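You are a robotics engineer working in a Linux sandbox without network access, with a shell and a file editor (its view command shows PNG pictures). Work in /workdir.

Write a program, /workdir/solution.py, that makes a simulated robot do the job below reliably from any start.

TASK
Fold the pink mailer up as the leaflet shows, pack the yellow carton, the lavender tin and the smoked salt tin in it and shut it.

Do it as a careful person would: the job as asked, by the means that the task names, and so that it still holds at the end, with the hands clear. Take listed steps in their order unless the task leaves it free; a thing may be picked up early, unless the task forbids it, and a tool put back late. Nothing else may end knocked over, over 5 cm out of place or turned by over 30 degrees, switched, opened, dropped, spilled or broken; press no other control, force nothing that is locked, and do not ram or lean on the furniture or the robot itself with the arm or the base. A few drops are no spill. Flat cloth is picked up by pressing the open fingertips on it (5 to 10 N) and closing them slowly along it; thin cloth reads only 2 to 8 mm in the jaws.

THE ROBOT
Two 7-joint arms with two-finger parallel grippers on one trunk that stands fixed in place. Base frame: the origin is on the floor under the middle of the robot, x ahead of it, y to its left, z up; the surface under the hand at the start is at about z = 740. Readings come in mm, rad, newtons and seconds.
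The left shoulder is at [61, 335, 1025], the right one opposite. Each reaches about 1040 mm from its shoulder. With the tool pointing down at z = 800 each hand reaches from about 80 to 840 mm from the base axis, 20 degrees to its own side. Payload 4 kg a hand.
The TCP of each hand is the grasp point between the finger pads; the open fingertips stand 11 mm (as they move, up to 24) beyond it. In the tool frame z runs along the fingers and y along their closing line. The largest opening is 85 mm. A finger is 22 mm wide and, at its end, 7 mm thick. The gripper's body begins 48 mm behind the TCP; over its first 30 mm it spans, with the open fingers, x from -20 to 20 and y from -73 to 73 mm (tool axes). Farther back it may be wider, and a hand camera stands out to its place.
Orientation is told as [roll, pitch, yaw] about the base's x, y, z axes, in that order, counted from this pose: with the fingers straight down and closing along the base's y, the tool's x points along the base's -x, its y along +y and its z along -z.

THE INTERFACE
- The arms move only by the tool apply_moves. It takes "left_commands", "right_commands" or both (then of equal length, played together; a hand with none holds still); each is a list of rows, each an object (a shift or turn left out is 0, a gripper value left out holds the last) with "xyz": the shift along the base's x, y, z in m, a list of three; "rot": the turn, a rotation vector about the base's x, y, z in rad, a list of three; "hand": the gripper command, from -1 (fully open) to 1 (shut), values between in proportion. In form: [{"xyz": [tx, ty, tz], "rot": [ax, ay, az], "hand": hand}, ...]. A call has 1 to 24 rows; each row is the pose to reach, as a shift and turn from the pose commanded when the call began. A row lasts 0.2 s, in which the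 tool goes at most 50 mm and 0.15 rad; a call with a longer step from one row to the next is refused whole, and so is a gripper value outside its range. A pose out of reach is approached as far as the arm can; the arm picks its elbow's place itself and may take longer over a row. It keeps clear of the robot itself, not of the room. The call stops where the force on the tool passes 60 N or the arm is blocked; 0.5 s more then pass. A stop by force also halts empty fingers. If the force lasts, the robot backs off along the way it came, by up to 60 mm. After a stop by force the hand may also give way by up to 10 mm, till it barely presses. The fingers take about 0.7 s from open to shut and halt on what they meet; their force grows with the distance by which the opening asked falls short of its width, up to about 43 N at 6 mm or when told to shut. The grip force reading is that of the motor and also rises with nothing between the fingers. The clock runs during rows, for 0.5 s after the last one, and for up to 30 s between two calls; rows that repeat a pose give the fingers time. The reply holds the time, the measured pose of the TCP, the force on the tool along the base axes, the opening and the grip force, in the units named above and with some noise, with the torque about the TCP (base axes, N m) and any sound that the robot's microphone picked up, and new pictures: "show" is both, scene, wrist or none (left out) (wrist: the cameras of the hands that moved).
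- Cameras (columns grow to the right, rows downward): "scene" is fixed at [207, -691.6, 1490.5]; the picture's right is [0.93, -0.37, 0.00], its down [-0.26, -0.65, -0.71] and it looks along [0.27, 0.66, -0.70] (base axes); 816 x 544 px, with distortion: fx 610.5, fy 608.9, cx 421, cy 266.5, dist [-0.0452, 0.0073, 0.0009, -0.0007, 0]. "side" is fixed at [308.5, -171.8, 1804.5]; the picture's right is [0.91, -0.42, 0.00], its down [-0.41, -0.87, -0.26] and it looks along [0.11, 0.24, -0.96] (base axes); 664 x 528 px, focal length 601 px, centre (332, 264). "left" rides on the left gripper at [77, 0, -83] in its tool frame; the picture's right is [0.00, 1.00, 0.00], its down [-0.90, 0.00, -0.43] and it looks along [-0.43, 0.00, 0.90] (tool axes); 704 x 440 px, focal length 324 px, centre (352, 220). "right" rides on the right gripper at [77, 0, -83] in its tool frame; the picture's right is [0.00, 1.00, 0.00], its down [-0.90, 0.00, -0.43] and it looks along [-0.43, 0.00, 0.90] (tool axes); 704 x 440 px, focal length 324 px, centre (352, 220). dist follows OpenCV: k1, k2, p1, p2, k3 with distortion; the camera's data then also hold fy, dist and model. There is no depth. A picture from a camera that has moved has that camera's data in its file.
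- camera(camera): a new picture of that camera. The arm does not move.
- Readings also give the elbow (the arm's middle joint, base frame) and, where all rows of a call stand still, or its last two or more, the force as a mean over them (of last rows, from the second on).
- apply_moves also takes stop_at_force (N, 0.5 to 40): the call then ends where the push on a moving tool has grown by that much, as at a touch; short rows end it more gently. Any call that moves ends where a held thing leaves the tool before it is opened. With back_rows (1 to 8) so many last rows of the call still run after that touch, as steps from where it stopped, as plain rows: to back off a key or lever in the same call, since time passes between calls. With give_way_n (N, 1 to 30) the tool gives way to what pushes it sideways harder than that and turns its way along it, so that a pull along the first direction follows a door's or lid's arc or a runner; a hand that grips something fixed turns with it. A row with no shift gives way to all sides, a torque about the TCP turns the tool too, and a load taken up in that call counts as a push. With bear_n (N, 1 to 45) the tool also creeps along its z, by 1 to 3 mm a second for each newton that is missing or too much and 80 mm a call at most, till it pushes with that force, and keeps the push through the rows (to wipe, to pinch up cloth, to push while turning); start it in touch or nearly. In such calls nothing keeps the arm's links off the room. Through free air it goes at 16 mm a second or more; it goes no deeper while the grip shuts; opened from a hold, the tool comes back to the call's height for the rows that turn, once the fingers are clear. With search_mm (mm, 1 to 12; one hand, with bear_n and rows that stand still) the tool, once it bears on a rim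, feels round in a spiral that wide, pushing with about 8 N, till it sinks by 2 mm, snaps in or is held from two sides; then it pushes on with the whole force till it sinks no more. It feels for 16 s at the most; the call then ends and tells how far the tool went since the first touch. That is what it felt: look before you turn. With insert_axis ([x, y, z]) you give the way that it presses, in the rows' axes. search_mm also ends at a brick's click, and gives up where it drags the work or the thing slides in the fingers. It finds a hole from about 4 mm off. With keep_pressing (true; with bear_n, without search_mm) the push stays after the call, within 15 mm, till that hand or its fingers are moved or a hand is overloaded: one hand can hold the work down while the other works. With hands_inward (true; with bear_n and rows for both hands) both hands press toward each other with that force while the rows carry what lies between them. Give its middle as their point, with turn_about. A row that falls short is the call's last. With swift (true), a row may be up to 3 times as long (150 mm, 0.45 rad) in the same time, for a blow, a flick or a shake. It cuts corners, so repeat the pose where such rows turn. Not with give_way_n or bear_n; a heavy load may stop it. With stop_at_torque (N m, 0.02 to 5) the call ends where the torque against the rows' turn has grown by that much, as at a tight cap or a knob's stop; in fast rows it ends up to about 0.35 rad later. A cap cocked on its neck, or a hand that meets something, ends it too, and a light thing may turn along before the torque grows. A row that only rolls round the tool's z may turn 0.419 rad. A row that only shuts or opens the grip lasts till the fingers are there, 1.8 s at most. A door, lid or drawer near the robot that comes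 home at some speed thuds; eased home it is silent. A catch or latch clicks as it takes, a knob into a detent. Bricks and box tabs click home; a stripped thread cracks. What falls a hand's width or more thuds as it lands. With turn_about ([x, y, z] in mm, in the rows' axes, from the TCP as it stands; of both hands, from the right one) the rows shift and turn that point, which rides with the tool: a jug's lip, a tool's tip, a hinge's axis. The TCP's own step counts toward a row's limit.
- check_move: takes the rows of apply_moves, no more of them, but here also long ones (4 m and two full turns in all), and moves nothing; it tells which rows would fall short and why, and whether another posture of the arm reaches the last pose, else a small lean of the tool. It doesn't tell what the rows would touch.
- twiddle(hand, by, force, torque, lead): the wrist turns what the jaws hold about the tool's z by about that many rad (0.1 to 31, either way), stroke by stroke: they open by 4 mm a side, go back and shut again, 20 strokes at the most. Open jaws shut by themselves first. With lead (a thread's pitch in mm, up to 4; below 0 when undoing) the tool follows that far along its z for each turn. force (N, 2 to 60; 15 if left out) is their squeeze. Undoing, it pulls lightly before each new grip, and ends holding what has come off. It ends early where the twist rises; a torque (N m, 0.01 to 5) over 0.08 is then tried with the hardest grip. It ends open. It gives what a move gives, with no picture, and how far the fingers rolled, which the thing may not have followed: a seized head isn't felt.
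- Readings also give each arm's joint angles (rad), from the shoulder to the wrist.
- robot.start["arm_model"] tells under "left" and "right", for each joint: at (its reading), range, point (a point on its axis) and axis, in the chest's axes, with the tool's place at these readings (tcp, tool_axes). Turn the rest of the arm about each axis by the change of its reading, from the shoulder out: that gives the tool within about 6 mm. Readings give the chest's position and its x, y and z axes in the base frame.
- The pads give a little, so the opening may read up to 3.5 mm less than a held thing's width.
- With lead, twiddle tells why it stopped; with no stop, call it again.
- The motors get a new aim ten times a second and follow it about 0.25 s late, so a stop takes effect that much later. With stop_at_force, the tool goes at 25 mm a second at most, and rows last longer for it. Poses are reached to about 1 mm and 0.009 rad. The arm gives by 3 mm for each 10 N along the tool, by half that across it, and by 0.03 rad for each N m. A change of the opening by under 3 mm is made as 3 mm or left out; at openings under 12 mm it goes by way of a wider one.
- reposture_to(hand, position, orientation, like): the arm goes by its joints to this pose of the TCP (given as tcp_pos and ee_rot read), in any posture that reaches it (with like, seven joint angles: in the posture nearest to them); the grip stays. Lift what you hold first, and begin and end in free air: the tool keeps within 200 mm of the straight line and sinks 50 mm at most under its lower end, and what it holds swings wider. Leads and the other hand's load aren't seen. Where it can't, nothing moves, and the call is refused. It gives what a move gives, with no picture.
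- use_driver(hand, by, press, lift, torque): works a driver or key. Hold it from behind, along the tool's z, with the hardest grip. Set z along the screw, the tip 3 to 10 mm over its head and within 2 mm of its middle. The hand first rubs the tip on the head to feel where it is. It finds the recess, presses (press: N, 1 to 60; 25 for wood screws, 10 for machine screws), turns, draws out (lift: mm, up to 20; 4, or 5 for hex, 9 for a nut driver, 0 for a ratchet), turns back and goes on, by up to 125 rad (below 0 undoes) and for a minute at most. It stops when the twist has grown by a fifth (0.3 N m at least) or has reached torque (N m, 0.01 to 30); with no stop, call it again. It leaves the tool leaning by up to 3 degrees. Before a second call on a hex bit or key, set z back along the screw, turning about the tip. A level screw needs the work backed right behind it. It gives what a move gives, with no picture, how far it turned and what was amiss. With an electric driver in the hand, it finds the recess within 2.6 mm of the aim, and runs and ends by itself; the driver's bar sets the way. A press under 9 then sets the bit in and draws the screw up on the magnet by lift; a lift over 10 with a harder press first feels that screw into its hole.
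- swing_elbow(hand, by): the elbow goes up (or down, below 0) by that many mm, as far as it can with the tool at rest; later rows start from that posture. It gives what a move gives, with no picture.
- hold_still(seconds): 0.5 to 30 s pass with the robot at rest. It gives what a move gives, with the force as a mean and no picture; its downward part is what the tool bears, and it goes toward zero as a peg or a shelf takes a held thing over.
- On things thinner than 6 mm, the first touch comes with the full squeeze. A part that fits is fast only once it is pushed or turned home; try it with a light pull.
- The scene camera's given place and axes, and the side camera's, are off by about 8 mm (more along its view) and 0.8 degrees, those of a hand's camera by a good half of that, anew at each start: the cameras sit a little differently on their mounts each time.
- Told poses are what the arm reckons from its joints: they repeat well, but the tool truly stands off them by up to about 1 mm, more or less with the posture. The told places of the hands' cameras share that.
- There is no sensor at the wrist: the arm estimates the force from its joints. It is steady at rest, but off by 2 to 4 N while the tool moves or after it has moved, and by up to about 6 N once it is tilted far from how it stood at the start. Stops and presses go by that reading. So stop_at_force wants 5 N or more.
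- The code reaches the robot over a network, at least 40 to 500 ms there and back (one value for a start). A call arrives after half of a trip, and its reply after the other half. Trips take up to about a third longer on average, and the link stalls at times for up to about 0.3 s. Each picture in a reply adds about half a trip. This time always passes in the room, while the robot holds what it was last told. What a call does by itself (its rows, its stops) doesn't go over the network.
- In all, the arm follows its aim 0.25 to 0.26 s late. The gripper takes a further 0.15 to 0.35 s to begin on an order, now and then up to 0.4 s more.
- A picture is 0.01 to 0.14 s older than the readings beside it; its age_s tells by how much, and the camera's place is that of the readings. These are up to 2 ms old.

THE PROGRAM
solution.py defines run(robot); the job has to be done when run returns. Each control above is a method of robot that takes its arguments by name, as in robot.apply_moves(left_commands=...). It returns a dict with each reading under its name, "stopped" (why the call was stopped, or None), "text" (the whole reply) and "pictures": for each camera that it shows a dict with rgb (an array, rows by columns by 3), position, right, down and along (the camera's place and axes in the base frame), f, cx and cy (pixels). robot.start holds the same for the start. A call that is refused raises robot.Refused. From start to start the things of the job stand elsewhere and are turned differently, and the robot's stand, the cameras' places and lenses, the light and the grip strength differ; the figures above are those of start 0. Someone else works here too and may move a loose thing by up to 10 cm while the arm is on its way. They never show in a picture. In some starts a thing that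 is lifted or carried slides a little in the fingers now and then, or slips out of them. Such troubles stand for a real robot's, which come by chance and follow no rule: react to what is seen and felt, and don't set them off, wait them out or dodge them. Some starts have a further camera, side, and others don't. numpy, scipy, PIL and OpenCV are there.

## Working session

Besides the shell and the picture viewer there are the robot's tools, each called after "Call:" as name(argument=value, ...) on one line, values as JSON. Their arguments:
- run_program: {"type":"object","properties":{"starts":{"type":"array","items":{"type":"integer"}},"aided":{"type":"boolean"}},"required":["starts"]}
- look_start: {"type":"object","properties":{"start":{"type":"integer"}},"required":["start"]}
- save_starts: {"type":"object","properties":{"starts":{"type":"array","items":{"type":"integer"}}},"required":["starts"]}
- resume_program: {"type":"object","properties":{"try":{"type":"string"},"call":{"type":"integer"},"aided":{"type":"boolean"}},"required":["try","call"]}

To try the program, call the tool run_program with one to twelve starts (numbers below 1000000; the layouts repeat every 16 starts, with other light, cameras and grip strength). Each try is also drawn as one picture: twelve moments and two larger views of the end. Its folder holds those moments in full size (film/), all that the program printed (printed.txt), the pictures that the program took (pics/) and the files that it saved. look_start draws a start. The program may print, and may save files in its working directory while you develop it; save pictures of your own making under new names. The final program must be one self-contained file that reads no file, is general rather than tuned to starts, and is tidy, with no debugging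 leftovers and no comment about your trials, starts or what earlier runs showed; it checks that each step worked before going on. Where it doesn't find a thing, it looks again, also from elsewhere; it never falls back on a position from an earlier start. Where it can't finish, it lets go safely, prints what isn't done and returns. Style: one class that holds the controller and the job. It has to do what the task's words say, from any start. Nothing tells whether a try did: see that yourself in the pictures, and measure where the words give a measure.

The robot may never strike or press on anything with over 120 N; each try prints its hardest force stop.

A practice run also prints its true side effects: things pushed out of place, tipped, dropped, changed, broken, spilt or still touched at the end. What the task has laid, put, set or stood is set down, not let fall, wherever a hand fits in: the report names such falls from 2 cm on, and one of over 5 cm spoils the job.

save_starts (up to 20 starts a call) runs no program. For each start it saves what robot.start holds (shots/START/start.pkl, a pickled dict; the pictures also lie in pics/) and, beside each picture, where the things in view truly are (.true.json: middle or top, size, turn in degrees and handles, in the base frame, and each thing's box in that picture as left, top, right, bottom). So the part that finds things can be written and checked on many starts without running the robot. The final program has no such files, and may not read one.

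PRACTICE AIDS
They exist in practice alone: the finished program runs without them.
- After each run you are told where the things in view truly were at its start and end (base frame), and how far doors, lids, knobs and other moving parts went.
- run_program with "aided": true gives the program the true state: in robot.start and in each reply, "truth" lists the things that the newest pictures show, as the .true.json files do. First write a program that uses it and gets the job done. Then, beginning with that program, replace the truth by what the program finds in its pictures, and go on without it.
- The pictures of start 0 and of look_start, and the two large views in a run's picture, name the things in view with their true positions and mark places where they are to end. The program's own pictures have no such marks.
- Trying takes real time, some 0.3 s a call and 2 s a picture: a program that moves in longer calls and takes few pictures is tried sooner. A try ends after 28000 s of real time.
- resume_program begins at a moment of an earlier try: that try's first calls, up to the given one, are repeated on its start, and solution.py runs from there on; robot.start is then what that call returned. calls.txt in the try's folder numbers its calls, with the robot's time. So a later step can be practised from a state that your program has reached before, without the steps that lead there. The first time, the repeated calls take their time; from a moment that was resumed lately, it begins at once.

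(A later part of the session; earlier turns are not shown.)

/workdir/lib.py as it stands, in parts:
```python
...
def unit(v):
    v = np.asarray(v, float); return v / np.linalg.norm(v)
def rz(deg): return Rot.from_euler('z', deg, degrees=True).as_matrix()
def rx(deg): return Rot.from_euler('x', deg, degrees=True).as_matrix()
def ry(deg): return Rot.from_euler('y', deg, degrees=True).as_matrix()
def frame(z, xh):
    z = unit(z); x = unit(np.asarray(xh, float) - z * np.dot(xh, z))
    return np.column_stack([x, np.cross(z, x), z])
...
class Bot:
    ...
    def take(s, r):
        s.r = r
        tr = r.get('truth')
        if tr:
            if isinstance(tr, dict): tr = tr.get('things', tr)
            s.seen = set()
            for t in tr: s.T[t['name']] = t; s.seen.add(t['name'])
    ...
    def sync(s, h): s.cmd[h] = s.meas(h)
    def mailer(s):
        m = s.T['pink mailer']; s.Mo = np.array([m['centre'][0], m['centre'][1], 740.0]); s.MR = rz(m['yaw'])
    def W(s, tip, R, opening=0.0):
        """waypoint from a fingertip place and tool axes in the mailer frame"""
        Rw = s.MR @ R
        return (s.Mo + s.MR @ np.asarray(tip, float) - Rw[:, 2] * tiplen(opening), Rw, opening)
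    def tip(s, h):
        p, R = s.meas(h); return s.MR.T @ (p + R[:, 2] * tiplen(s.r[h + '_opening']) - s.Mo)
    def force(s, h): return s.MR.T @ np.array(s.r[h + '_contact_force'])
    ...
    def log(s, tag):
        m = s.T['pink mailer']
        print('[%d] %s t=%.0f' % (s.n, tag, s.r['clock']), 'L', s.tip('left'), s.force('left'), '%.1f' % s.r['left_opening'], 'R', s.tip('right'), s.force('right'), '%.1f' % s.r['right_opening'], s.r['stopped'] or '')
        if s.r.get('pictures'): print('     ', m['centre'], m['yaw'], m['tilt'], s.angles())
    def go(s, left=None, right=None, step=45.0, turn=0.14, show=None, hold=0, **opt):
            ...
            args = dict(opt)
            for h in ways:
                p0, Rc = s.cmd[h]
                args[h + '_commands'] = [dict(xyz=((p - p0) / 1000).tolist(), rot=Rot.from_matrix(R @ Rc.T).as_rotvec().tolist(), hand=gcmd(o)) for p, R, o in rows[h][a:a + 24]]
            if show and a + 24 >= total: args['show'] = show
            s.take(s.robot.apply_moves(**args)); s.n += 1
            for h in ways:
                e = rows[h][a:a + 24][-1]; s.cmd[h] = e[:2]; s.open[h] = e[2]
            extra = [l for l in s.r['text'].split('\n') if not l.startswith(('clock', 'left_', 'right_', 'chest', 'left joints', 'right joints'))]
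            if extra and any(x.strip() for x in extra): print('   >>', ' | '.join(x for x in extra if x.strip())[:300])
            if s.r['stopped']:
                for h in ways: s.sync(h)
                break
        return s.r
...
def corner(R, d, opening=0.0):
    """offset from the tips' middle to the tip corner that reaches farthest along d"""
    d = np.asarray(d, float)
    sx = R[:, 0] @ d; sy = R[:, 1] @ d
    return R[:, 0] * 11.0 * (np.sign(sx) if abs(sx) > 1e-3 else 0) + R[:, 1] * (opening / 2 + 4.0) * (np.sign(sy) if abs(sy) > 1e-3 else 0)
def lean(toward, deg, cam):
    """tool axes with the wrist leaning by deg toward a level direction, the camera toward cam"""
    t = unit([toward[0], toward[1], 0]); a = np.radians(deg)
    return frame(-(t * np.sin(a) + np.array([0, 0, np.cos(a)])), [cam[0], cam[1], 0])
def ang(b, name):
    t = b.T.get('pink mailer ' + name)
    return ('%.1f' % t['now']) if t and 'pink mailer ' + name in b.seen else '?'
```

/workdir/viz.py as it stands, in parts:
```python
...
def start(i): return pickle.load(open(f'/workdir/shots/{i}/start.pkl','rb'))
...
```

Call:
run_program(starts=[15], aided=true)

```text
start 15: the program ran to its end; ended at 58 s after 29 calls; force stops 0; side effects: gift box is still touched; gift box front is still touched; picture: runs/008_start15/film.png
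truly, at the start (base frame, mm): pink mailer middle [440.0, 183.0, 741.0], turned -78.0 degrees; yellow carton middle [488.0, -304.0, 755.0], turned 7.0 degrees; pink mailer inside top [444.0, 184.0, 743.0], turned -78.0 degrees; lavender tin middle [468.0, -146.0, 756.0], turned 7.0 degrees; smoked salt tin middle [478.0, -225.0, 756.0], turned 7.0 degrees; pink mailer right back ear middle [544.0, 94.0, 741.0], turned to 0.0 degrees (shut 90.0, open 0.0); pink mailer back wall middle [523.0, 201.0, 741.0], turned to -0.0 degrees (shut 90.0, open 0.0); pink mailer right outer wall middle [465.0, 67.0, 741.0], turned to -0.0 degrees (shut 90.0, open 0.0); pink mailer right lid wing middle [625.0, 121.0, 741.0], turned to 0.0 degrees (shut 90.0, open 0.0); orange prep tray middle [478.0, -227.0, 745.0], turned 7.0 degrees; pink mailer lid middle [604.0, 218.0, 741.0], turned to -0.0 degrees (shut 90.0, open 0.0); pink mailer right wall top middle [472.0, 34.0, 741.0], turned to 0.0 degrees (shut 90.0, open 0.0); pink mailer right inner wall middle [479.0, 1.0, 741.0], turned to 0.0 degrees (shut 90.0, open 0.0); pink mailer right front ear middle [381.0, 60.0, 741.0], turned to -0.0 degrees (shut 90.0, open 0.0); pink mailer left back ear middle [499.0, 307.0, 741.0], turned to 0.0 degrees (shut 90.0, open 0.0); pink mailer front wall middle [358.0, 166.0, 741.0], turned to 0.0 degrees (shut 90.0, open 0.0)
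truly, at the end (base frame, mm): pink mailer middle [397.0, 175.0, 741.0], turned -75.0 degrees; yellow carton middle [488.0, -304.0, 755.0], turned 7.0 degrees; pink mailer inside top [401.0, 176.0, 743.0], turned -75.0 degrees; lavender tin middle [468.0, -146.0, 756.0], turned 7.0 degrees; smoked salt tin middle [478.0, -225.0, 756.0], turned 7.0 degrees; pink mailer front wall middle [324.0, 155.0, 762.0], turned to 43.9 degrees (shut 90.0, open 0.0); pink mailer right front ear middle [353.0, 51.0, 762.0], turned to -0.0 degrees (shut 90.0, open 0.0); pink mailer left outer wall middle [366.0, 290.0, 742.0], turned to 0.1 degrees (shut 90.0, open 0.0); pink mailer back wall middle [479.0, 197.0, 742.0], turned to 0.0 degrees (shut 90.0, open 0.0); pink mailer left front ear middle [296.0, 261.0, 762.0], turned to 0.0 degrees (shut 90.0, open 0.0); pink mailer left back ear middle [449.0, 302.0, 742.0], turned to 0.0 degrees (shut 90.0, open 0.0); pink mailer left wall top middle [357.0, 323.0, 742.0], turned to -0.0 degrees (shut 90.0, open 0.0); pink mailer right outer wall middle [428.0, 60.0, 742.0], turned to 0.0 degrees (shut 90.0, open 0.0); pink mailer left inner wall middle [349.0, 355.0, 742.0], turned to -0.0 degrees (shut 90.0, open 0.0); pink mailer right wall top middle [437.0, 28.0, 742.0], turned to 0.0 degrees (shut 90.0, open 0.0); pink mailer right back ear middle [506.0, 92.0, 742.0], turned to 0.1 degrees (shut 90.0, open 0.0)
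truly, parts that move: pink mailer right back ear turns from 90 (shut) to 0 (open) degrees: 0 at the start, 0 to 0.1 on the way, 0.1 at the end; pink mailer back wall turns from 90 (shut) to 0 (open) degrees: -0 at the start, -0 to -0 on the way, 0 at the end; pink mailer right outer wall turns from 90 (shut) to 0 (open) degrees: -0 at the start, -0 to 0.1 on the way, 0 at the end; pink mailer right lid wing turns from 90 (shut) to 0 (open) degrees: 0 at the start, 0 to 0 on the way, 0 at the end; pink mailer lid turns from 90 (shut) to 0 (open) degrees: -0 at the start, -0 to -0 on the way, -0 at the end; pink mailer right wall top turns from 90 (shut) to 0 (open) degrees: 0 at the start, 0 to 0 on the way, 0 at the end; pink mailer right inner wall turns from 90 (shut) to 0 (open) degrees: 0 at the start, 0 to 0 on the way, 0 at the end; pink mailer right front ear turns from 90 (shut) to 0 (open) degrees: -0 at the start, -0 to -0 on the way, -0 at the end
[3] dragged t=7 L [-26.4 -45.1   3.6] [ 0.2  6.  12.7] 0.0 R [426.9 -44.9 280.2] [ 0.  -0.4 -0.5] 85.1 
      [394.0, 175.0, 741.0] -76.0 0 bw=0 fw=0 lbe=0 lfe=0 liw=-0 low=0 lwt=-0 lid=-0 rbe=0 rfe=0 row=0
[6] under t=14 L [-24.5   2.5   3.2] [ 0.1 -1.2 23.3] 0.0 R [  44.6 -121.9  -24.5] [-1.9 -4.8 -0.5] 0.0 
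      [394.0, 175.0, 741.0] -76.0 0 bw=0 fw=0 lbe=0 lfe=0 liw=-0 low=0 lwt=-0 rbe=0 rfe=0 row=0 rwt=0
-12 0.1 [  49.  -111.5  -14.2] [ -2.4 -10.9  -6.7] [ 0.3 -0.9 22.8] [-0.08, 0.0, -0.08]
-8 0.3 [  48.8 -111.6  -11. ] [-2.  -9.7 -6.7] [ 0.3 -1.  22.7] [-0.08, 0.03, -0.05]
-4 2.9 [  48.9 -111.5   -7.6] [ -1.5 -10.6  -6.8] [ 0.4 -1.  22.8] [-0.02, -0.04, -0.07]
0 5.5 [  49.  -111.7   -4.5] [-1.2 -9.8 -7.5] [ 0.3 -0.9 22.8] [-0.01, -0.02, -0.07]
5 11.0 [  50.8 -108.3    2.7] [ 2.1 -7.1 -2. ] [-0.1  0.9 22.1] [0.04, -0.22, -0.04]
10 14.6 [  50.8 -107.2    6.4] [ 2.6 -7.9 -4.4] [-0.2  1.2 22.1] [-0.01, -0.29, -0.08]
20 22.9 [  50.9 -104.4   14.9] [ 1.7 -7.2 -3.7] [-0.1  1.2 22.1] [-0.11, -0.27, -0.1]
30 32.0 [  50.8 -100.1   23.3] [ 1.1 -6.8 -4.4] [-0.2  1.4 22. ] [-0.16, -0.37, -0.16]
20 24.6 [  50.4 -103.5   16. ] [ 0.6 -4.6 -1.2] [-0.1  1.5 22.2] [-0.14, -0.18, 0.08]
10 18.5 [  49.8 -105.1    8.3] [-1.3 -3.8 -1.1] [-0.1  1.5 22.1] [-0.18, -0.23, 0.1]
0 15.4 [  49.7 -104.9    2.2] [ 0.5 -3.5  2.6] [-0.1  1.4 22. ] [-0.01, -0.26, 0.13]
-10 15.2 [  49.7 -104.9    1.9] [ 5.5 -7.6 21.3] [-0.2  1.7 21.6] [-0.02, -0.29, 0.13]
20 27.1 [  50.  -101.4   16.1] [-0.7 -4.5 -4.6] [-0.1  1.5 22.1] [-0.13, -0.49, -0.23]
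40 42.2 [ 49.6 -93.2  31.4] [-0.4 -3.6 -5.2] [-0.1  1.5 22.1] [-0.15, -0.34, -0.11]
60 59.2 [ 49.2 -79.7  43.3] [-0.1 -3.8 -4.3] [-0.   1.5 22. ] [0.03, -0.36, 0.01]
40 43.5 [ 49.5 -92.3  31.9] [ 1.2 -2.3 -2.1] [-0.   1.6 22.1] [0.3, -0.23, 0.25]
20 28.7 [  49.8 -100.7   16.7] [ 0.1  0.1 -1.4] [-0.   1.5 22. ] [0.16, -0.12, 0.19]
0 28.2 [  49.7 -104.     2.5] [ 0.7 -2.7  3.4] [-0.   1.6 22. ] [0.03, -0.47, 0.05]
60 59.6 [ 50.1 -79.2  42.7] [ 1.2 -2.8 -4.5] [-0.1  1.5 22. ] [-0.05, -0.26, 0.05]
80 77.1 [ 49.3 -63.3  49.2] [ 1.2 -4.  -3.8] [-0.1  1.7 22. ] [0.0, -0.36, 0.07]
90 86.7 [ 49.3 -54.7  50.7] [-0.3 -4.2 -1.2] [-0.   1.6 22.1] [-0.07, -0.32, 0.04]
60 60.0 [ 49.9 -78.9  43.1] [-0.1 -2.5 -2.6] [-0.   1.6 21.9] [0.13, -0.33, 0.09]
40 43.9 [ 50.  -92.2  31.9] [ 0.2 -1.6 -1.4] [-0.   1.6 22.1] [0.18, -0.42, 0.02]
```

```bash
cd /workdir; cat > e.py <<'EOF'
def run(robot):
    b = Bot(robot); b.mailer()
    RL = lean([-1, 0.3], 30, [0, -1]); RR = lean([1, -1.2], 28, [0, -1])
    cl = corner(RL, [0, 0, -1]); cr = corner(RR, [0, 1, -0.2])
    def arc(a, r): return b.W(np.array([40, -54 - r * np.cos(np.radians(a)), 1.5 + r * np.sin(np.radians(a))]) + 1.5 * np.array([0, -np.sin(np.radians(a)), -np.cos(np.radians(a))]) - cr, RR)
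    p = b.tip('left')
    b.go(right=arc(15, 60), left=[b.W([p[0], p[1], 15], RL), b.W([-40, 40, 15] - cl, RL)], hold=2, show='both'); print('rest', ang(b, 'front wall'))
    b.sync('left'); b.go(left=b.W([-40, 40, -8] - cl, RL), step=10)
    cur = 15
    def sweep(a):
        nonlocal cur
        n = max(1, int(abs(a - cur) / 12))
        b.go(right=[arc(x, 48) for x in np.linspace(cur, a, n + 1)[1:]], hold=1, show='both'); cur = a
        print(a, ang(b, 'front wall'), b.tip('right') + cr, b.force('right'), b.force('left'), b.T['pink mailer']['tilt'])
    sweep(90); b.take(robot.hold_still(seconds=20)); sweep(20)
    sweep(90); sweep(20); sweep(90); sweep(20)
    for a in (120, 30, 150, 40, 172, 50): sweep(a)
    b.take(robot.hold_still(seconds=20)); sweep(50)
    sweep(175); b.take(robot.hold_still(seconds=20)); sweep(50)
EOF
cat lib.py e.py > solution.py
```

```text
(no output)
```

Call:
resume_program(try="008_start15", call=29, aided=true)

```text
start 15: the program ran to its end; ended at 163 s after 20 calls; force stops 0; side effects: gift box is still touched; picture: runs/009_start15/film.png
truly, at the start (base frame, mm): pink mailer middle [440.0, 183.0, 741.0], turned -78.0 degrees; yellow carton middle [488.0, -304.0, 755.0], turned 7.0 degrees; pink mailer inside top [444.0, 184.0, 743.0], turned -78.0 degrees; lavender tin middle [468.0, -146.0, 756.0], turned 7.0 degrees; smoked salt tin middle [478.0, -225.0, 756.0], turned 7.0 degrees; pink mailer right back ear middle [544.0, 94.0, 741.0], turned to 0.0 degrees (shut 90.0, open 0.0); pink mailer back wall middle [523.0, 201.0, 741.0], turned to -0.0 degrees (shut 90.0, open 0.0); pink mailer right outer wall middle [465.0, 67.0, 741.0], turned to -0.0 degrees (shut 90.0, open 0.0); pink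 mailer right lid wing middle [625.0, 121.0, 741.0], turned to 0.0 degrees (shut 90.0, open 0.0); orange prep tray middle [478.0, -227.0, 745.0], turned 7.0 degrees; pink mailer lid middle [604.0, 218.0, 741.0], turned to -0.0 degrees (shut 90.0, open 0.0); pink mailer right wall top middle [472.0, 34.0, 741.0], turned to 0.0 degrees (shut 90.0, open 0.0); pink mailer right inner wall middle [479.0, 1.0, 741.0], turned to 0.0 degrees (shut 90.0, open 0.0); pink mailer right front ear middle [381.0, 60.0, 741.0], turned to -0.0 degrees (shut 90.0, open 0.0); pink mailer left back ear middle [499.0, 307.0, 741.0], turned to 0.0 degrees (shut 90.0, open 0.0); pink mailer front wall middle [358.0, 166.0, 741.0], turned to 0.0 degrees (shut 90.0, open 0.0)
truly, at the end (base frame, mm): pink mailer middle [400.0, 175.0, 741.0], turned -74.0 degrees; yellow carton middle [488.0, -304.0, 755.0], turned 7.0 degrees; pink mailer inside top [404.0, 176.0, 743.0], turned -74.0 degrees; lavender tin middle [468.0, -146.0, 756.0], turned 7.0 degrees; smoked salt tin middle [478.0, -225.0, 756.0], turned 7.0 degrees; pink mailer front wall middle [351.0, 161.0, 772.0], turned to 96.1 degrees (shut 90.0, open 0.0); pink mailer back wall middle [481.0, 198.0, 742.0], turned to 0.1 degrees (shut 90.0, open 0.0); pink mailer right front ear middle [364.0, 58.0, 772.0], turned to -43.6 degrees (shut 90.0, open 0.0); pink mailer left outer wall middle [367.0, 289.0, 742.0], turned to 0.1 degrees (shut 90.0, open 0.0); pink mailer left back ear middle [450.0, 302.0, 742.0], turned to 0.1 degrees (shut 90.0, open 0.0); pink mailer left wall top middle [358.0, 322.0, 742.0], turned to -0.0 degrees (shut 90.0, open 0.0); pink mailer left front ear middle [307.0, 254.0, 772.0], turned to -43.6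 degrees (shut 90.0, open 0.0); pink mailer left inner wall middle [348.0, 354.0, 742.0], turned to -0.0 degrees (shut 90.0, open 0.0); pink mailer right outer wall middle [433.0, 61.0, 742.0], turned to 0.0 degrees (shut 90.0, open 0.0); pink mailer lid middle [561.0, 221.0, 742.0], turned to -0.1 degrees (shut 90.0, open 0.0); pink mailer left lid wing middle [534.0, 317.0, 742.0], turned to 0.0 degrees (shut 90.0, open 0.0)
truly, parts that move: pink mailer right back ear turns from 90 (shut) to 0 (open) degrees: 0 at the start, 0 to 0.1 on the way, 0.1 at the end; pink mailer back wall turns from 90 (shut) to 0 (open) degrees: -0 at the start, -0 to 0.1 on the way, 0.1 at the end; pink mailer right outer wall turns from 90 (shut) to 0 (open) degrees: -0 at the start, -0 to 0.1 on the way, 0 at the end; pink mailer right lid wing turns from 90 (shut) to 0 (open) degrees: 0 at the start, 0 to 0 on the way, 0 at the end; pink mailer lid turns from 90 (shut) to 0 (open) degrees: -0 at the start, -0.1 to -0 on the way, -0.1 at the end; pink mailer right wall top turns from 90 (shut) to 0 (open) degrees: 0 at the start, 0 to 0 on the way, -0 at the end; pink mailer right inner wall turns from 90 (shut) to 0 (open) degrees: 0 at the start, 0 to 0 on the way, 0 at the end; pink mailer right front ear turns from 90 (shut) to 0 (open) degrees: -0 at the start, -76.1 to -0 on the way, -43.6 at the end
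rest 43.6
90 88.4 [ 40.5 -56.3  49.5] [ 1.  -4.6 -1.7] [-1.4 -2.4 23.1] 0
20 50.9 [ 40.2 -99.4  16.7] [ 0.2 -1.5 -2.2] [-0.8 -1.4 22.9] 0
90 86.6 [ 39.9 -56.8  49.2] [ 0.  -5.  -2.5] [-0.7 -1.4 22.8] 0
20 50.9 [ 39.8 -99.7  16.1] [-0.6 -1.6 -1.6] [-0.7 -1.2 22.7] 0
90 87.0 [ 39.8 -56.3  49.3] [ 0.7 -4.6 -2.2] [-0.5 -1.1 22.7] 0
20 50.9 [ 40.2 -99.6  15.9] [-1.8 -1.2 -0.1] [-0.5 -1.  22.7] 0
120 115.7 [ 39.2 -32.1  44.9] [-1.2 -3.5  0.2] [-0.3 -0.8 22.4] 0
30 59.0 [ 40.  -96.4  24.5] [ 1.  -0.3 -2.3] [-0.4 -1.  22.6] 0
150 141.3 [ 39.3 -14.9  31.3] [ 2.3 -8.7  8.7] [-0.2 -0.9 22.2] 0
40 73.0 [ 40.2 -91.7  30.9] [ 0.3 -0.7 -0.7] [-0.3 -0.7 22.5] 0
172 151.8 [39.3 -9.9 23.2] [  5.5 -13.4  21.1] [-0.4 -0.3 21.9] 0
50 82.2 [ 39.8 -86.1  37.7] [ 0.4 -2.2 -1.4] [-0.5 -0.6 22.4] 0
50 82.2 [ 39.6 -86.   37.9] [ 0.7 -2.1 -1.6] [-0.1 -0.4 22.4] 0
175 160.2 [39.3 -7.6 17.4] [  4.  -10.1  18.7] [-0.1  0.  21.7] 0
50 96.1 [ 40.  -86.   37.3] [ 1.2 -0.6 -0.5] [-0.   0.3 22.2] 0
```

```bash
cd /workdir; python3 - <<'EOF'
s=open('e.py').read()
i=s.index("    sweep(90); b.take")
s=s[:i]+'''    for a, t in ((125, 0), (125, 5), (125, 15), (125, 40), (125, 120), (125, 300), (135, 30)):
        sweep(a)
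        while t > 0:
            b.take(robot.hold_still(seconds=min(t, 30))); t -= 30
        sweep(40); print('ears', ang(b, 'left front ear'), ang(b, 'right front ear'), b.r['clock'])
    for k in range(4): b.take(robot.hold_still(seconds=30))
    sweep(40)
'''
open('e.py','w').write(s)
EOF
cat lib.py e.py > solution.py
```

```text
(no output)
```

Call:
resume_program(try="008_start15", call=29, aided=true)

```text
start 15: the program ran to its end; ended at 746 s after 40 calls; force stops 0; side effects: gift box is still touched; picture: runs/010_start15/film.png
truly, at the start (base frame, mm): pink mailer middle [440.0, 183.0, 741.0], turned -78.0 degrees; yellow carton middle [488.0, -304.0, 755.0], turned 7.0 degrees; pink mailer inside top [444.0, 184.0, 743.0], turned -78.0 degrees; lavender tin middle [468.0, -146.0, 756.0], turned 7.0 degrees; smoked salt tin middle [478.0, -225.0, 756.0], turned 7.0 degrees; pink mailer right back ear middle [544.0, 94.0, 741.0], turned to 0.0 degrees (shut 90.0, open 0.0); pink mailer back wall middle [523.0, 201.0, 741.0], turned to -0.0 degrees (shut 90.0, open 0.0); pink mailer right outer wall middle [465.0, 67.0, 741.0], turned to -0.0 degrees (shut 90.0, open 0.0); pink mailer right lid wing middle [625.0, 121.0, 741.0], turned to 0.0 degrees (shut 90.0, open 0.0); orange prep tray middle [478.0, -227.0, 745.0], turned 7.0 degrees; pink mailer lid middle [604.0, 218.0, 741.0], turned to -0.0 degrees (shut 90.0, open 0.0); pink mailer right wall top middle [472.0, 34.0, 741.0], turned to 0.0 degrees (shut 90.0, open 0.0); pink mailer right inner wall middle [479.0, 1.0, 741.0], turned to 0.0 degrees (shut 90.0, open 0.0); pink mailer right front ear middle [381.0, 60.0, 741.0], turned to -0.0 degrees (shut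 90.0, open 0.0); pink mailer left back ear middle [499.0, 307.0, 741.0], turned to 0.0 degrees (shut 90.0, open 0.0); pink mailer front wall middle [358.0, 166.0, 741.0], turned to 0.0 degrees (shut 90.0, open 0.0)
truly, at the end (base frame, mm): pink mailer middle [402.0, 174.0, 741.0], turned -73.0 degrees; yellow carton middle [488.0, -304.0, 755.0], turned 7.0 degrees; pink mailer inside top [406.0, 175.0, 743.0], turned -73.0 degrees; lavender tin middle [468.0, -146.0, 756.0], turned 7.0 degrees; smoked salt tin middle [478.0, -225.0, 756.0], turned 7.0 degrees; pink mailer front wall middle [343.0, 156.0, 771.0], turned to 75.7 degrees (shut 90.0, open 0.0); pink mailer back wall middle [483.0, 199.0, 742.0], turned to 0.1 degrees (shut 90.0, open 0.0); pink mailer left outer wall middle [367.0, 288.0, 742.0], turned to 0.1 degrees (shut 90.0, open 0.0); pink mailer left back ear middle [449.0, 302.0, 742.0], turned to 0.1 degrees (shut 90.0, open 0.0); pink mailer right front ear middle [376.0, 52.0, 770.0], turned to 0.0 degrees (shut 90.0, open 0.0); pink mailer left front ear middle [312.0, 260.0, 770.0], turned to 0.0 degrees (shut 90.0, open 0.0); pink mailer left wall top middle [357.0, 320.0, 742.0], turned to -0.1 degrees (shut 90.0, open 0.0); pink mailer left inner wall middle [347.0, 352.0, 742.0], turned to -0.1 degrees (shut 90.0, open 0.0); pink mailer lid middle [562.0, 223.0, 742.0], turned to -0.1 degrees (shut 90.0, open 0.0); pink mailer left lid wing middle [533.0, 318.0, 742.0], turned to 0.0 degrees (shut 90.0, open 0.0); pink mailer right outer wall middle [437.0, 60.0, 742.0], turned to 0.0 degrees (shut 90.0, open 0.0)
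truly, parts that move: pink mailer right back ear turns from 90 (shut) to 0 (open) degrees: 0 at the start, 0 to 0.1 on the way, 0.1 at the end; pink mailer back wall turns from 90 (shut) to 0 (open) degrees: -0 at the start, -0 to 0.1 on the way, 0.1 at the end; pink mailer right outer wall turns from 90 (shut) to 0 (open) degrees: -0 at the start, -0 to 0.2 on the way, 0 at the end; pink mailer right lid wing turns from 90 (shut) to 0 (open) degrees: 0 at the start, 0 to 0 on the way, 0 at the end; pink mailer lid turns from 90 (shut) to 0 (open) degrees: -0 at the start, -0.1 to -0 on the way, -0.1 at the end; pink mailer right wall top turns from 90 (shut) to 0 (open) degrees: 0 at the start, 0 to 0 on the way, -0 at the end; pink mailer right inner wall turns from 90 (shut) to 0 (open) degrees: 0 at the start, 0 to 0 on the way, 0 at the end; pink mailer right front ear turns from 90 (shut) to 0 (open) degrees: -0 at the start, -0 to -0 on the way, 0 at the end
rest 43.6
125 121.0 [ 40.  -28.7  42.8] [ 2.5 -5.8  0. ] [-1.6 -2.  23.6] 0
40 62.0 [ 40.3 -92.   31.3] [ 0.1  0.1 -0.8] [-1.4 -1.8 23.7] 0
ears 0.0 -0.0 66.4
125 121.6 [ 39.6 -28.3  42.4] [ 0.9 -5.1 -1.6] [-1.1 -1.8 23.5] 0
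40 70.8 [ 40.4 -92.1  31.5] [ 0.4 -1.7 -1.2] [-1.  -1.4 23.6] 0
ears 0.0 -0.0 77.2
125 121.8 [ 39.6 -28.1  42.4] [-1.2 -3.7  0.9] [-0.8 -1.4 23.4] 0
40 71.8 [ 40.5 -92.1  30.8] [-0.3 -1.8 -1.4] [-0.4 -1.1 23.4] 0
ears 0.0 -0.0 98.2
125 121.2 [ 39.8 -28.2  42.3] [-1.5 -3.8  0.7] [-0.4 -1.  23.3] 0
40 71.8 [ 40.4 -92.1  31.6] [ 0.9 -1.8 -1.6] [ 0.2 -0.5 22.8] 0
ears 0.0 -0.0 144.7
125 120.3 [ 39.8 -28.2  42.4] [-0.3 -3.1  0. ] [ 0.3 -0.6 22.8] 0
40 71.8 [ 40.4 -91.9  31.2] [-0.5 -0.2 -2. ] [ 1.   0.5 22.3] 0
ears 0.0 0.0 272.9
125 119.5 [ 40.3 -28.   42.4] [-1.4 -2.4  0.2] [ 1.4  0.6 22.3] 0
40 71.8 [ 40.2 -92.3  31.8] [ 1.1 -1.6 -1.7] [ 1.9  1.4 22. ] 0
ears 0.0 0.0 585.5
135 128.0 [ 39.8 -21.5  37.3] [ 0.9 -4.2  0.6] [ 1.9  1.6 21.8] 0
40 75.8 [ 40.  -91.5  30.8] [ 0.  -1.9  0. ] [ 2.   1.5 21.8] 0
ears 0.0 0.0 621.4
40 75.7 [ 39.9 -91.7  30.9] [ 0.1 -2.   0. ] [ 1.8  1.3 21.9] 0
```

```bash
cd /workdir
cat > e.py <<'EOF'
def run(robot):
    b = Bot(robot); b.mailer()
    def pose():
        m = b.T['pink mailer']; return b.MR.T @ (np.array(m['centre']) - b.Mo), m['yaw']
    R = lean([-1, 0], 0, [0, -1])
    b.go(left=b.W([0, 0, 30], R, 85), hold=1); b.sync('left')
    b.go(left=b.W([0, 0, -3], R, 85), step=15, hold=1); b.log('pressed')
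    b.go(left=b.W([-30, 0, -3], R, 85), step=6, hold=1, show='wrist'); print(pose(), b.tip('left'), b.force('left'))
    b.go(left=b.W([-30, -20, -3], R, 85), step=6, hold=1, show='wrist'); print(pose(), b.tip('left'), b.force('left'))
    b.go(left=b.W([-30, -20, -3], rz(15) @ R, 85), turn=0.06, hold=1, show='wrist'); print(pose(), b.tip('left'), b.force('left'))
    b.go(left=b.W([-30, -20, -9], rz(15) @ R, 85), hold=1)
    b.go(left=b.W([-30, 0, -9], R, 85), turn=0.06, step=6, hold=1, show='wrist'); print(pose(), b.tip('left'), b.force('left'))
    b.go(left=b.W([-30, 0, 30], R, 85), show='wrist'); b.mailer()
    RL = lean([-1, 0], 25, [0, -1]); cl = corner(RL, [0, 0, -1])
    RR = frame(-unit([0.3, -0.17, 1]), [1, 0, 0]); RR = lean([1, 0], 0, [0, -1])
    b.go(left=b.W([-30, 20, 30] - cl, RL), hold=2); b.sync('left')
    b.go(left=b.W([-30, 20, -12] - cl, RL), step=15)
    RR = rx(8) @ ry(0) @ lean([1, 0], 0, [-1, 0])
    RR = rx(8) @ lean([1, 0], 0, [1, 0])
    print(robot.check_move(right_commands=[dict(xyz=((b.W([70, -90, 60], RR, 70)[0] - b.cmd['right'][0]) / 1000).tolist(), rot=Rot.from_matrix(b.MR @ RR @ b.cmd['right'][1].T).as_rotvec().tolist())])['text'][:600])
    op = 70.0
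    c = RR[:, 1] * np.sign(-RR[1, 1]) * op / 2
    def arc(a, r): return b.W(np.array([70, -54 - r * np.cos(np.radians(a)), 0.2 + r * np.sin(np.radians(a))]) - c, RR, op)
    b.go(right=b.W([70, -125, 80] - c, RR, op), hold=1); b.sync('right'); b.log('above')
    b.go(right=arc(0, 68), step=20, hold=1); b.log('down')
    b.go(right=arc(0, 57), step=3, hold=1); b.log('in')
    for a in (5, 10, 15, 25):
        b.go(right=arc(a, 57), step=3, show='wrist'); b.log('arc %d' % a)
EOF
cat lib.py e.py > solution.py; pip list 2>/dev/null | head -30
```

```text
(no output)
```

Call:
run_program(starts=[15,3], aided=true)

```text
start 15: the program ran to its end; ended at 31 s after 18 calls; force stops 0; side effects: gift box is still touched; picture: runs/011_start15/film.png
truly, at the start (base frame, mm): pink mailer middle [440.0, 183.0, 741.0], turned -78.0 degrees; yellow carton middle [488.0, -304.0, 755.0], turned 7.0 degrees; pink mailer inside top [444.0, 184.0, 743.0], turned -78.0 degrees; lavender tin middle [468.0, -146.0, 756.0], turned 7.0 degrees; smoked salt tin middle [478.0, -225.0, 756.0], turned 7.0 degrees; pink mailer right back ear middle [544.0, 94.0, 741.0], turned to 0.0 degrees (shut 90.0, open 0.0); pink mailer back wall middle [523.0, 201.0, 741.0], turned to -0.0 degrees (shut 90.0, open 0.0); pink mailer right outer wall middle [465.0, 67.0, 741.0], turned to -0.0 degrees (shut 90.0, open 0.0); pink mailer right lid wing middle [625.0, 121.0, 741.0], turned to 0.0 degrees (shut 90.0, open 0.0); orange prep tray middle [478.0, -227.0, 745.0], turned 7.0 degrees; pink mailer lid middle [604.0, 218.0, 741.0], turned to -0.0 degrees (shut 90.0, open 0.0); pink mailer right wall top middle [472.0, 34.0, 741.0], turned to 0.0 degrees (shut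 90.0, open 0.0); pink mailer right inner wall middle [479.0, 1.0, 741.0], turned to 0.0 degrees (shut 90.0, open 0.0); pink mailer right front ear middle [381.0, 60.0, 741.0], turned to -0.0 degrees (shut 90.0, open 0.0); pink mailer left back ear middle [499.0, 307.0, 741.0], turned to 0.0 degrees (shut 90.0, open 0.0); pink mailer front wall middle [358.0, 166.0, 741.0], turned to 0.0 degrees (shut 90.0, open 0.0)
truly, at the end (base frame, mm): pink mailer middle [432.0, 199.0, 741.0], turned -82.0 degrees; yellow carton middle [488.0, -304.0, 755.0], turned 7.0 degrees; pink mailer inside top [436.0, 200.0, 743.0], turned -82.0 degrees; lavender tin middle [468.0, -146.0, 756.0], turned 7.0 degrees; smoked salt tin middle [478.0, -225.0, 756.0], turned 7.0 degrees; pink mailer right front ear middle [366.0, 79.0, 742.0], turned to 0.0 degrees (shut 90.0, open 0.0); pink mailer back wall middle [516.0, 211.0, 741.0], turned to 0.0 degrees (shut 90.0, open 0.0); pink mailer front wall middle [349.0, 187.0, 741.0], turned to 0.0 degrees (shut 90.0, open 0.0); pink mailer left outer wall middle [415.0, 317.0, 741.0], turned to 0.0 degrees (shut 90.0, open 0.0); pink mailer left back ear middle [499.0, 319.0, 742.0], turned to 0.4 degrees (shut 90.0, open 0.0); pink mailer right outer wall middle [450.0, 81.0, 742.0], turned to 0.6 degrees (shut 90.0, open 0.0); pink mailer left wall top middle [410.0, 350.0, 742.0], turned to 0.0 degrees (shut 90.0, open 0.0); pink mailer right wall top middle [455.0, 48.0, 742.0], turned to -0.1 degrees (shut 90.0, open 0.0); pink mailer left front ear middle [334.0, 294.0, 742.0], turned to 0.3 degrees (shut 90.0, open 0.0); pink mailer right inner wall middle [460.0, 15.0, 742.0], turned to -0.0 degrees (shut 90.0, open 0.0); pink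 mailer left inner wall middle [405.0, 383.0, 742.0], turned to 0.0 degrees (shut 90.0, open 0.0)
truly, parts that move: pink mailer right back ear turns from 90 (shut) to 0 (open) degrees: 0 at the start, 0 to 0 on the way, 0 at the end; pink mailer back wall turns from 90 (shut) to 0 (open) degrees: -0 at the start, -0 to -0 on the way, 0 at the end; pink mailer right outer wall turns from 90 (shut) to 0 (open) degrees: -0 at the start, -0 to 0.6 on the way, 0.6 at the end; pink mailer right lid wing turns from 90 (shut) to 0 (open) degrees: 0 at the start, 0 to 0 on the way, 0 at the end; pink mailer lid turns from 90 (shut) to 0 (open) degrees: -0 at the start, -0 to -0 on the way, -0 at the end; pink mailer right wall top turns from 90 (shut) to 0 (open) degrees: 0 at the start, -0.1 to 0 on the way, -0.1 at the end; pink mailer right inner wall turns from 90 (shut) to 0 (open) degrees: 0 at the start, 0 to 0 on the way, -0 at the end; pink mailer right front ear turns from 90 (shut) to 0 (open) degrees: -0 at the start, -0 to -0 on the way, 0 at the end
[2] pressed t=4 L [0.2 0.4 2.7] [-0.4 -3.1 13. ] 85.7 R [426.8 -44.9 280.3] [ 0.3 -0.4  0.4] 85.1 
(array([-13.9,   1.9,   1. ]), -79.0) [-24.9   2.1   2.4] [ 4.6 -0.4 10.3]
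(array([-16.3, -13.9,   1. ]), -79.0) [-28.5 -15.7   1.7] [0.6 3.  8.8]
(array([-16.3, -13.9,   1. ]), -79.0) [-28.4 -18.    1.1] [ 0.1 -0.5  7.4]
(array([-17.5,  -5.5,   1. ]), -82.0) [-27.7  -1.3  -1.5] [ 0.6 -8.1 16.9]
   >> stopped in row 1 (left hand): the held thing left the tool; the commanded pose is now the measured one
every row is in reach
[11] above t=22 L [-27.1  20.1   3. ] [-4.8 -5.6 33. ] 0.0 R [ 70.  -91.   84.6] [ 1.1 -0.7 -1.1] 69.1 
[12] down t=24 L [-27.1  20.2   3. ] [-4.8 -5.3 32.9] 0.0 R [ 69.9 -87.    5.3] [ 0.7 -0.8 -0.1] 69.1 
[13] in t=26 L [-27.   20.3   3. ] [-4.8 -5.1 32.7] 0.0 R [ 70.1 -79.7   5. ] [ 1.  -7.1  0.4] 70.0 
[14] arc 5 t=27 L [-27.   20.5   3. ] [-4.4 -4.9 32.7] 0.0 R [ 70.2 -79.    8.5] [ 0.8 -6.1 -2.2] 69.7 
      [432.0, 199.0, 741.0] -82.0 0 bw=0 fw=3 lbe=0 lfe=0 liw=0 low=0 lwt=0 rfe=0 riw=-0 row=1 rwt=-0
[15] arc 10 t=28 L [-26.8  20.9   3. ] [-4.3 -4.8 32.7] 0.0 R [ 70.5 -78.5  13.4] [ 2.1 -5.4 -2.9] 69.7 
      [432.0, 199.0, 741.0] -82.0 0 bw=0 fw=8 lbe=0 lfe=0 liw=0 low=0 lwt=0 rfe=0 riw=-0 row=1 rwt=-0
[16] arc 15 t=29 L [-26.8  21.    3. ] [-4.2 -4.7 32.7] 0.0 R [ 69.9 -74.5  19.9] [ 0.3 -1.3 -1.3] 69.1 
      [432.0, 199.0, 741.0] -82.0 0 bw=0 fw=0 lbe=0 lfe=0 liw=0 low=0 lwt=0 rfe=0 riw=-0 row=1 rwt=-0
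[17] arc 25 t=31 L [-26.8  21.    3. ] [-4.1 -4.7 32.6] 0.0 R [ 70.1 -71.   29.6] [-0.7 -0.3 -1.9] 69.1 
      [432.0, 199.0, 741.0] -82.0 0 bw=0 fw=0 lbe=0 lfe=0 liw=0 low=0 lwt=0 rfe=0 riw=-0 row=1 rwt=-0

start 3: the program ran to its end; ended at 30 s after 18 calls; force stops 1, the hardest at 60 N; side effects: gift box is still touched; picture: runs/011_start3/film.png
truly, at the start (base frame, mm): pink mailer middle [416.0, 162.0, 741.0], turned -83.0 degrees; yellow carton middle [493.0, -189.0, 755.0], turned 102.0 degrees; pink mailer inside top [420.0, 163.0, 743.0], turned -83.0 degrees; lavender tin middle [336.0, -221.0, 756.0], turned 102.0 degrees; smoked salt tin middle [415.0, -205.0, 756.0], turned 102.0 degrees; orange prep tray middle [417.0, -205.0, 745.0], turned 102.0 degrees; pink mailer back wall middle [500.0, 173.0, 741.0], turned to -0.0 degrees (shut 90.0, open 0.0); pink mailer left back ear middle [485.0, 280.0, 741.0], turned to 0.0 degrees (shut 90.0, open 0.0); pink mailer lid middle [583.0, 183.0, 741.0], turned to -0.0 degrees (shut 90.0, open 0.0); pink mailer left lid wing middle [571.0, 282.0, 741.0], turned to 0.0 degrees (shut 90.0, open 0.0); pink mailer left outer wall middle [402.0, 280.0, 741.0], turned to -0.0 degrees (shut 90.0, open 0.0); pink mailer left wall top middle [397.0, 314.0, 741.0], turned to 0.0 degrees (shut 90.0, open 0.0); pink mailer right back ear middle [512.0, 65.0, 741.0], turned to 0.0 degrees (shut 90.0, open 0.0); pink mailer right lid wing middle [595.0, 84.0, 741.0], turned to 0.0 degrees (shut 90.0, open 0.0); pink mailer tuck flap middle [661.0, 193.0, 741.0], turned to -0.0 degrees (shut 90.0, open 0.0); pink mailer left inner wall middle [393.0, 347.0, 741.0], turned to 0.0 degrees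 (shut 90.0, open 0.0)
truly, at the end (base frame, mm): pink mailer middle [406.0, 179.0, 741.0], turned -86.0 degrees; yellow carton middle [493.0, -189.0, 755.0], turned 102.0 degrees; pink mailer inside top [410.0, 179.0, 743.0], turned -86.0 degrees; lavender tin middle [336.0, -221.0, 756.0], turned 102.0 degrees; smoked salt tin middle [415.0, -205.0, 756.0], turned 102.0 degrees; pink mailer right front ear middle [331.0, 64.0, 742.0], turned to 0.1 degrees (shut 90.0, open 0.0); pink mailer back wall middle [490.0, 185.0, 741.0], turned to 0.0 degrees (shut 90.0, open 0.0); pink mailer front wall middle [322.0, 173.0, 742.0], turned to 0.1 degrees (shut 90.0, open 0.0); pink mailer left outer wall middle [397.0, 298.0, 742.0], turned to 0.3 degrees (shut 90.0, open 0.0); pink mailer right outer wall middle [415.0, 60.0, 742.0], turned to 0.4 degrees (shut 90.0, open 0.0); pink mailer left back ear middle [481.0, 294.0, 742.0], turned to 0.4 degrees (shut 90.0, open 0.0); pink mailer right wall top middle [417.0, 27.0, 742.0], turned to -0.1 degrees (shut 90.0, open 0.0); pink mailer left wall top middle [395.0, 331.0, 742.0], turned to 0.0 degrees (shut 90.0, open 0.0); pink mailer left front ear middle [315.0, 281.0, 742.0], turned to 0.4 degrees (shut 90.0, open 0.0); pink mailer right inner wall middle [420.0, -7.0, 742.0], turned to -0.1 degrees (shut 90.0, open 0.0); pink mailer left inner wall middle [392.0, 365.0, 742.0], turned to -0.0 degrees (shut 90.0, open 0.0)
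truly, parts that move: pink mailer back wall turns from 90 (shut) to 0 (open) degrees: -0 at the start, -0 to -0 on the way, 0 at the end; pink mailer left back ear turns from 90 (shut) to 0 (open) degrees: 0 at the start, 0 to 0.4 on the way, 0.4 at the end; pink mailer lid turns from 90 (shut) to 0 (open) degrees: -0 at the start, -0 to -0 on the way, -0 at the end; pink mailer left lid wing turns from 90 (shut) to 0 (open) degrees: 0 at the start, 0 to 0.2 on the way, 0.2 at the end; pink mailer left outer wall turns from 90 (shut) to 0 (open) degrees: -0 at the start, -0 to 0.3 on the way, 0.3 at the end; pink mailer left wall top turns from 90 (shut) to 0 (open) degrees: 0 at the start, 0 to 0 on the way, 0 at the end; pink mailer right back ear turns from 90 (shut) to 0 (open) degrees: 0 at the start, 0 to 0.5 on the way, 0.5 at the end; pink mailer right lid wing turns from 90 (shut) to 0 (open) degrees: 0 at the start, 0 to 0 on the way, 0 at the end
[2] pressed t=4 L [0.2 0.2 3.1] [-1.7 -2.1 14. ] 85.6 R [449.3  33.4 283.6] [-0.  -0.1  0. ] 85.3 
(array([-14.9,   1.8,   1. ]), -83.0) [-26.1   1.4   2.5] [ 3.  -0.2 10.8]
(array([-18. , -14.9,   1. ]), -84.0) [-28.9 -16.9   2.5] [0.5 6.  7.6]
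(array([-18. , -14.9,   1. ]), -84.0) [-29.5 -17.9   2.3] [-2.1  3.   8.7]
   >> stops so far: 1, the hardest at 60 N | stopped in row 6 (left hand): the force on the tool passed its limit at 60 N (the readings are from after the stop); the commanded pose is now the measured one
(array([-18.2,  -8.8,   1. ]), -86.0) [-29.4  -6.5   2.3] [-1.2  0.1  2.5]
   >> stops so far: 1, the hardest at 60 N
   >> stops so far: 1, the hardest at 60 N
   >> stops so far: 1, the hardest at 60 N
every row is in reach
   >> stops so far: 1, the hardest at 60 N
[11] above t=21 L [-25.4  19.8   3.4] [-2.3 -5.8 34.1] 0.0 R [ 70.  -90.6  85.4] [ 0.8 -1.4  1.5] 70.7 
   >> stops so far: 1, the hardest at 60 N
[12] down t=23 L [-25.4  19.9   3.4] [-2.3 -5.7 33.9] 0.0 R [ 70.  -86.7   5.3] [-0.8 -0.9  1.1] 70.7 
   >> stops so far: 1, the hardest at 60 N
[13] in t=25 L [-25.4  19.9   3.4] [-2.3 -5.4 33.8] 0.0 R [ 70.1 -78.9   5.2] [-0.6 -4.9 -0.4] 72.1 
   >> stops so far: 1, the hardest at 60 N
[14] arc 5 t=26 L [-25.3  20.1   3.4] [-2.2 -5.3 33.9] 0.0 R [ 70.3 -78.6   8.8] [-0.7 -4.4 -2.3] 71.6 
      [406.0, 179.0, 741.0] -86.0 0 bw=0 fw=4 lbe=0 lfe=0 liw=-0 low=0 lwt=0 rfe=0 riw=-0 row=0 rwt=-0
   >> stops so far: 1, the hardest at 60 N
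[15] arc 10 t=27 L [-25.3  20.1   3.4] [-2.6 -4.6 34.6] 0.0 R [ 70.3 -77.8  13. ] [ 0.7 -5.5 -3.6] 71.6 
      [406.0, 179.0, 741.0] -86.0 0 bw=0 fw=8 lbe=0 lfe=0 liw=-0 low=0 lwt=0 rfe=0 riw=-0 row=0 rwt=-0
   >> stops so far: 1, the hardest at 60 N
[16] arc 15 t=29 L [-25.3  20.2   3.4] [-2.6 -4.6 34.7] 0.0 R [ 70.1 -73.7  19.8] [-0.1  0.1 -2.3] 70.7 
      [406.0, 179.0, 741.0] -86.0 0 bw=0 fw=0 lbe=0 lfe=0 liw=-0 low=0 lwt=0 rfe=0 riw=-0 row=0 rwt=-0
   >> stops so far: 1, the hardest at 60 N
[17] arc 25 t=30 L [-25.3  20.2   3.4] [-2.7 -4.6 34.7] 0.0 R [ 70.4 -70.8  29.1] [ 0.5 -0.5 -0.7] 70.7 
      [406.0, 179.0, 741.0] -86.0 0 bw=0 fw=0 lbe=0 lfe=0 liw=-0 low=0 lwt=0 rfe=0 riw=-0 row=0 rwt=-0
```

```bash
cd /workdir
python3 - <<'EOF'
s=open('lib.py').read()
s=s.replace("'left joints', 'right joints'))]","'left joints', 'right joints', 'stops so far'))]")
open('lib.py','w').write(s)
EOF
cat > e.py <<'EOF'
def run(robot):
    b = Bot(robot); b.mailer()
    RL = lean([-1, 0.3], 30, [0, -1]); RR = lean([1, 0], 0, [0, -1])
    cl = corner(RL, [0, 0, -1]); cr = RR[:, 0] * -11
    X = 30
    b.go(left=b.W([-15, 15, 40] - cl, RL), right=b.W([X, -122, 60] - cr, RR), hold=1)
    b.sync('left'); b.sync('right')
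    b.go(left=b.W([-15, 15, -13] - cl, RL), right=b.W([X, -122, 0] - cr, RR), step=15, hold=1); b.log('down')
    def arc(a, r): return b.W(np.array([X, -54 - r * np.cos(np.radians(a)), 0 + r * np.sin(np.radians(a))]) - cr, RR)
    b.go(right=arc(0, 53), step=3, hold=1); b.log('in')
    for a in (8, 14, 20, 27, 35):
        b.go(right=arc(a, 53), step=3, show='wrist'); b.log('arc %d' % a)
    b.go(right=arc(35, 75), show='wrist'); b.log('free')
    # gripper portraits
    Rv = lean([1, 0], 0, [0, -1]); Rs = lean([1, 0], 0, [-1, 0])
    b.go(left=b.W([-15, 15, 60], RL), right=b.W([150, -80, 160], RR))
    Rc = frame([-1, 0, -0.5], [0, 0, 1]); Rc = frame([-0.8, 0, -0.6], [0, -1, 0])
    b.go(left=b.W([-40, 0, 130], Rv), right=b.W([130, -10, 190], frame([-0.95, -0.1, -0.25], [0, -1, 0]), 85), hold=1, show='wrist'); b.log('p1')
    b.go(left=b.W([-40, 0, 130], rz(60) @ rz(30) @ Rv), right=b.W([200, -10, 190], frame([-0.95, -0.1, -0.25], [0, -1, 0]), 85), hold=1, show='wrist'); b.log('p2')
    b.go(left=b.W([-40, 0, 130], rz(60) @ rz(30) @ Rv, 47), right=b.W([200, -10, 190], frame([-0.95, -0.1, -0.25], [0, -1, 0]), 85), hold=3, show='wrist'); b.log('p3')
    pickle.dump({k: v for k, v in b.r.items()}, open('last.pkl', 'wb'))
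EOF
cat lib.py e.py > solution.py
```

```text
(no output)
```

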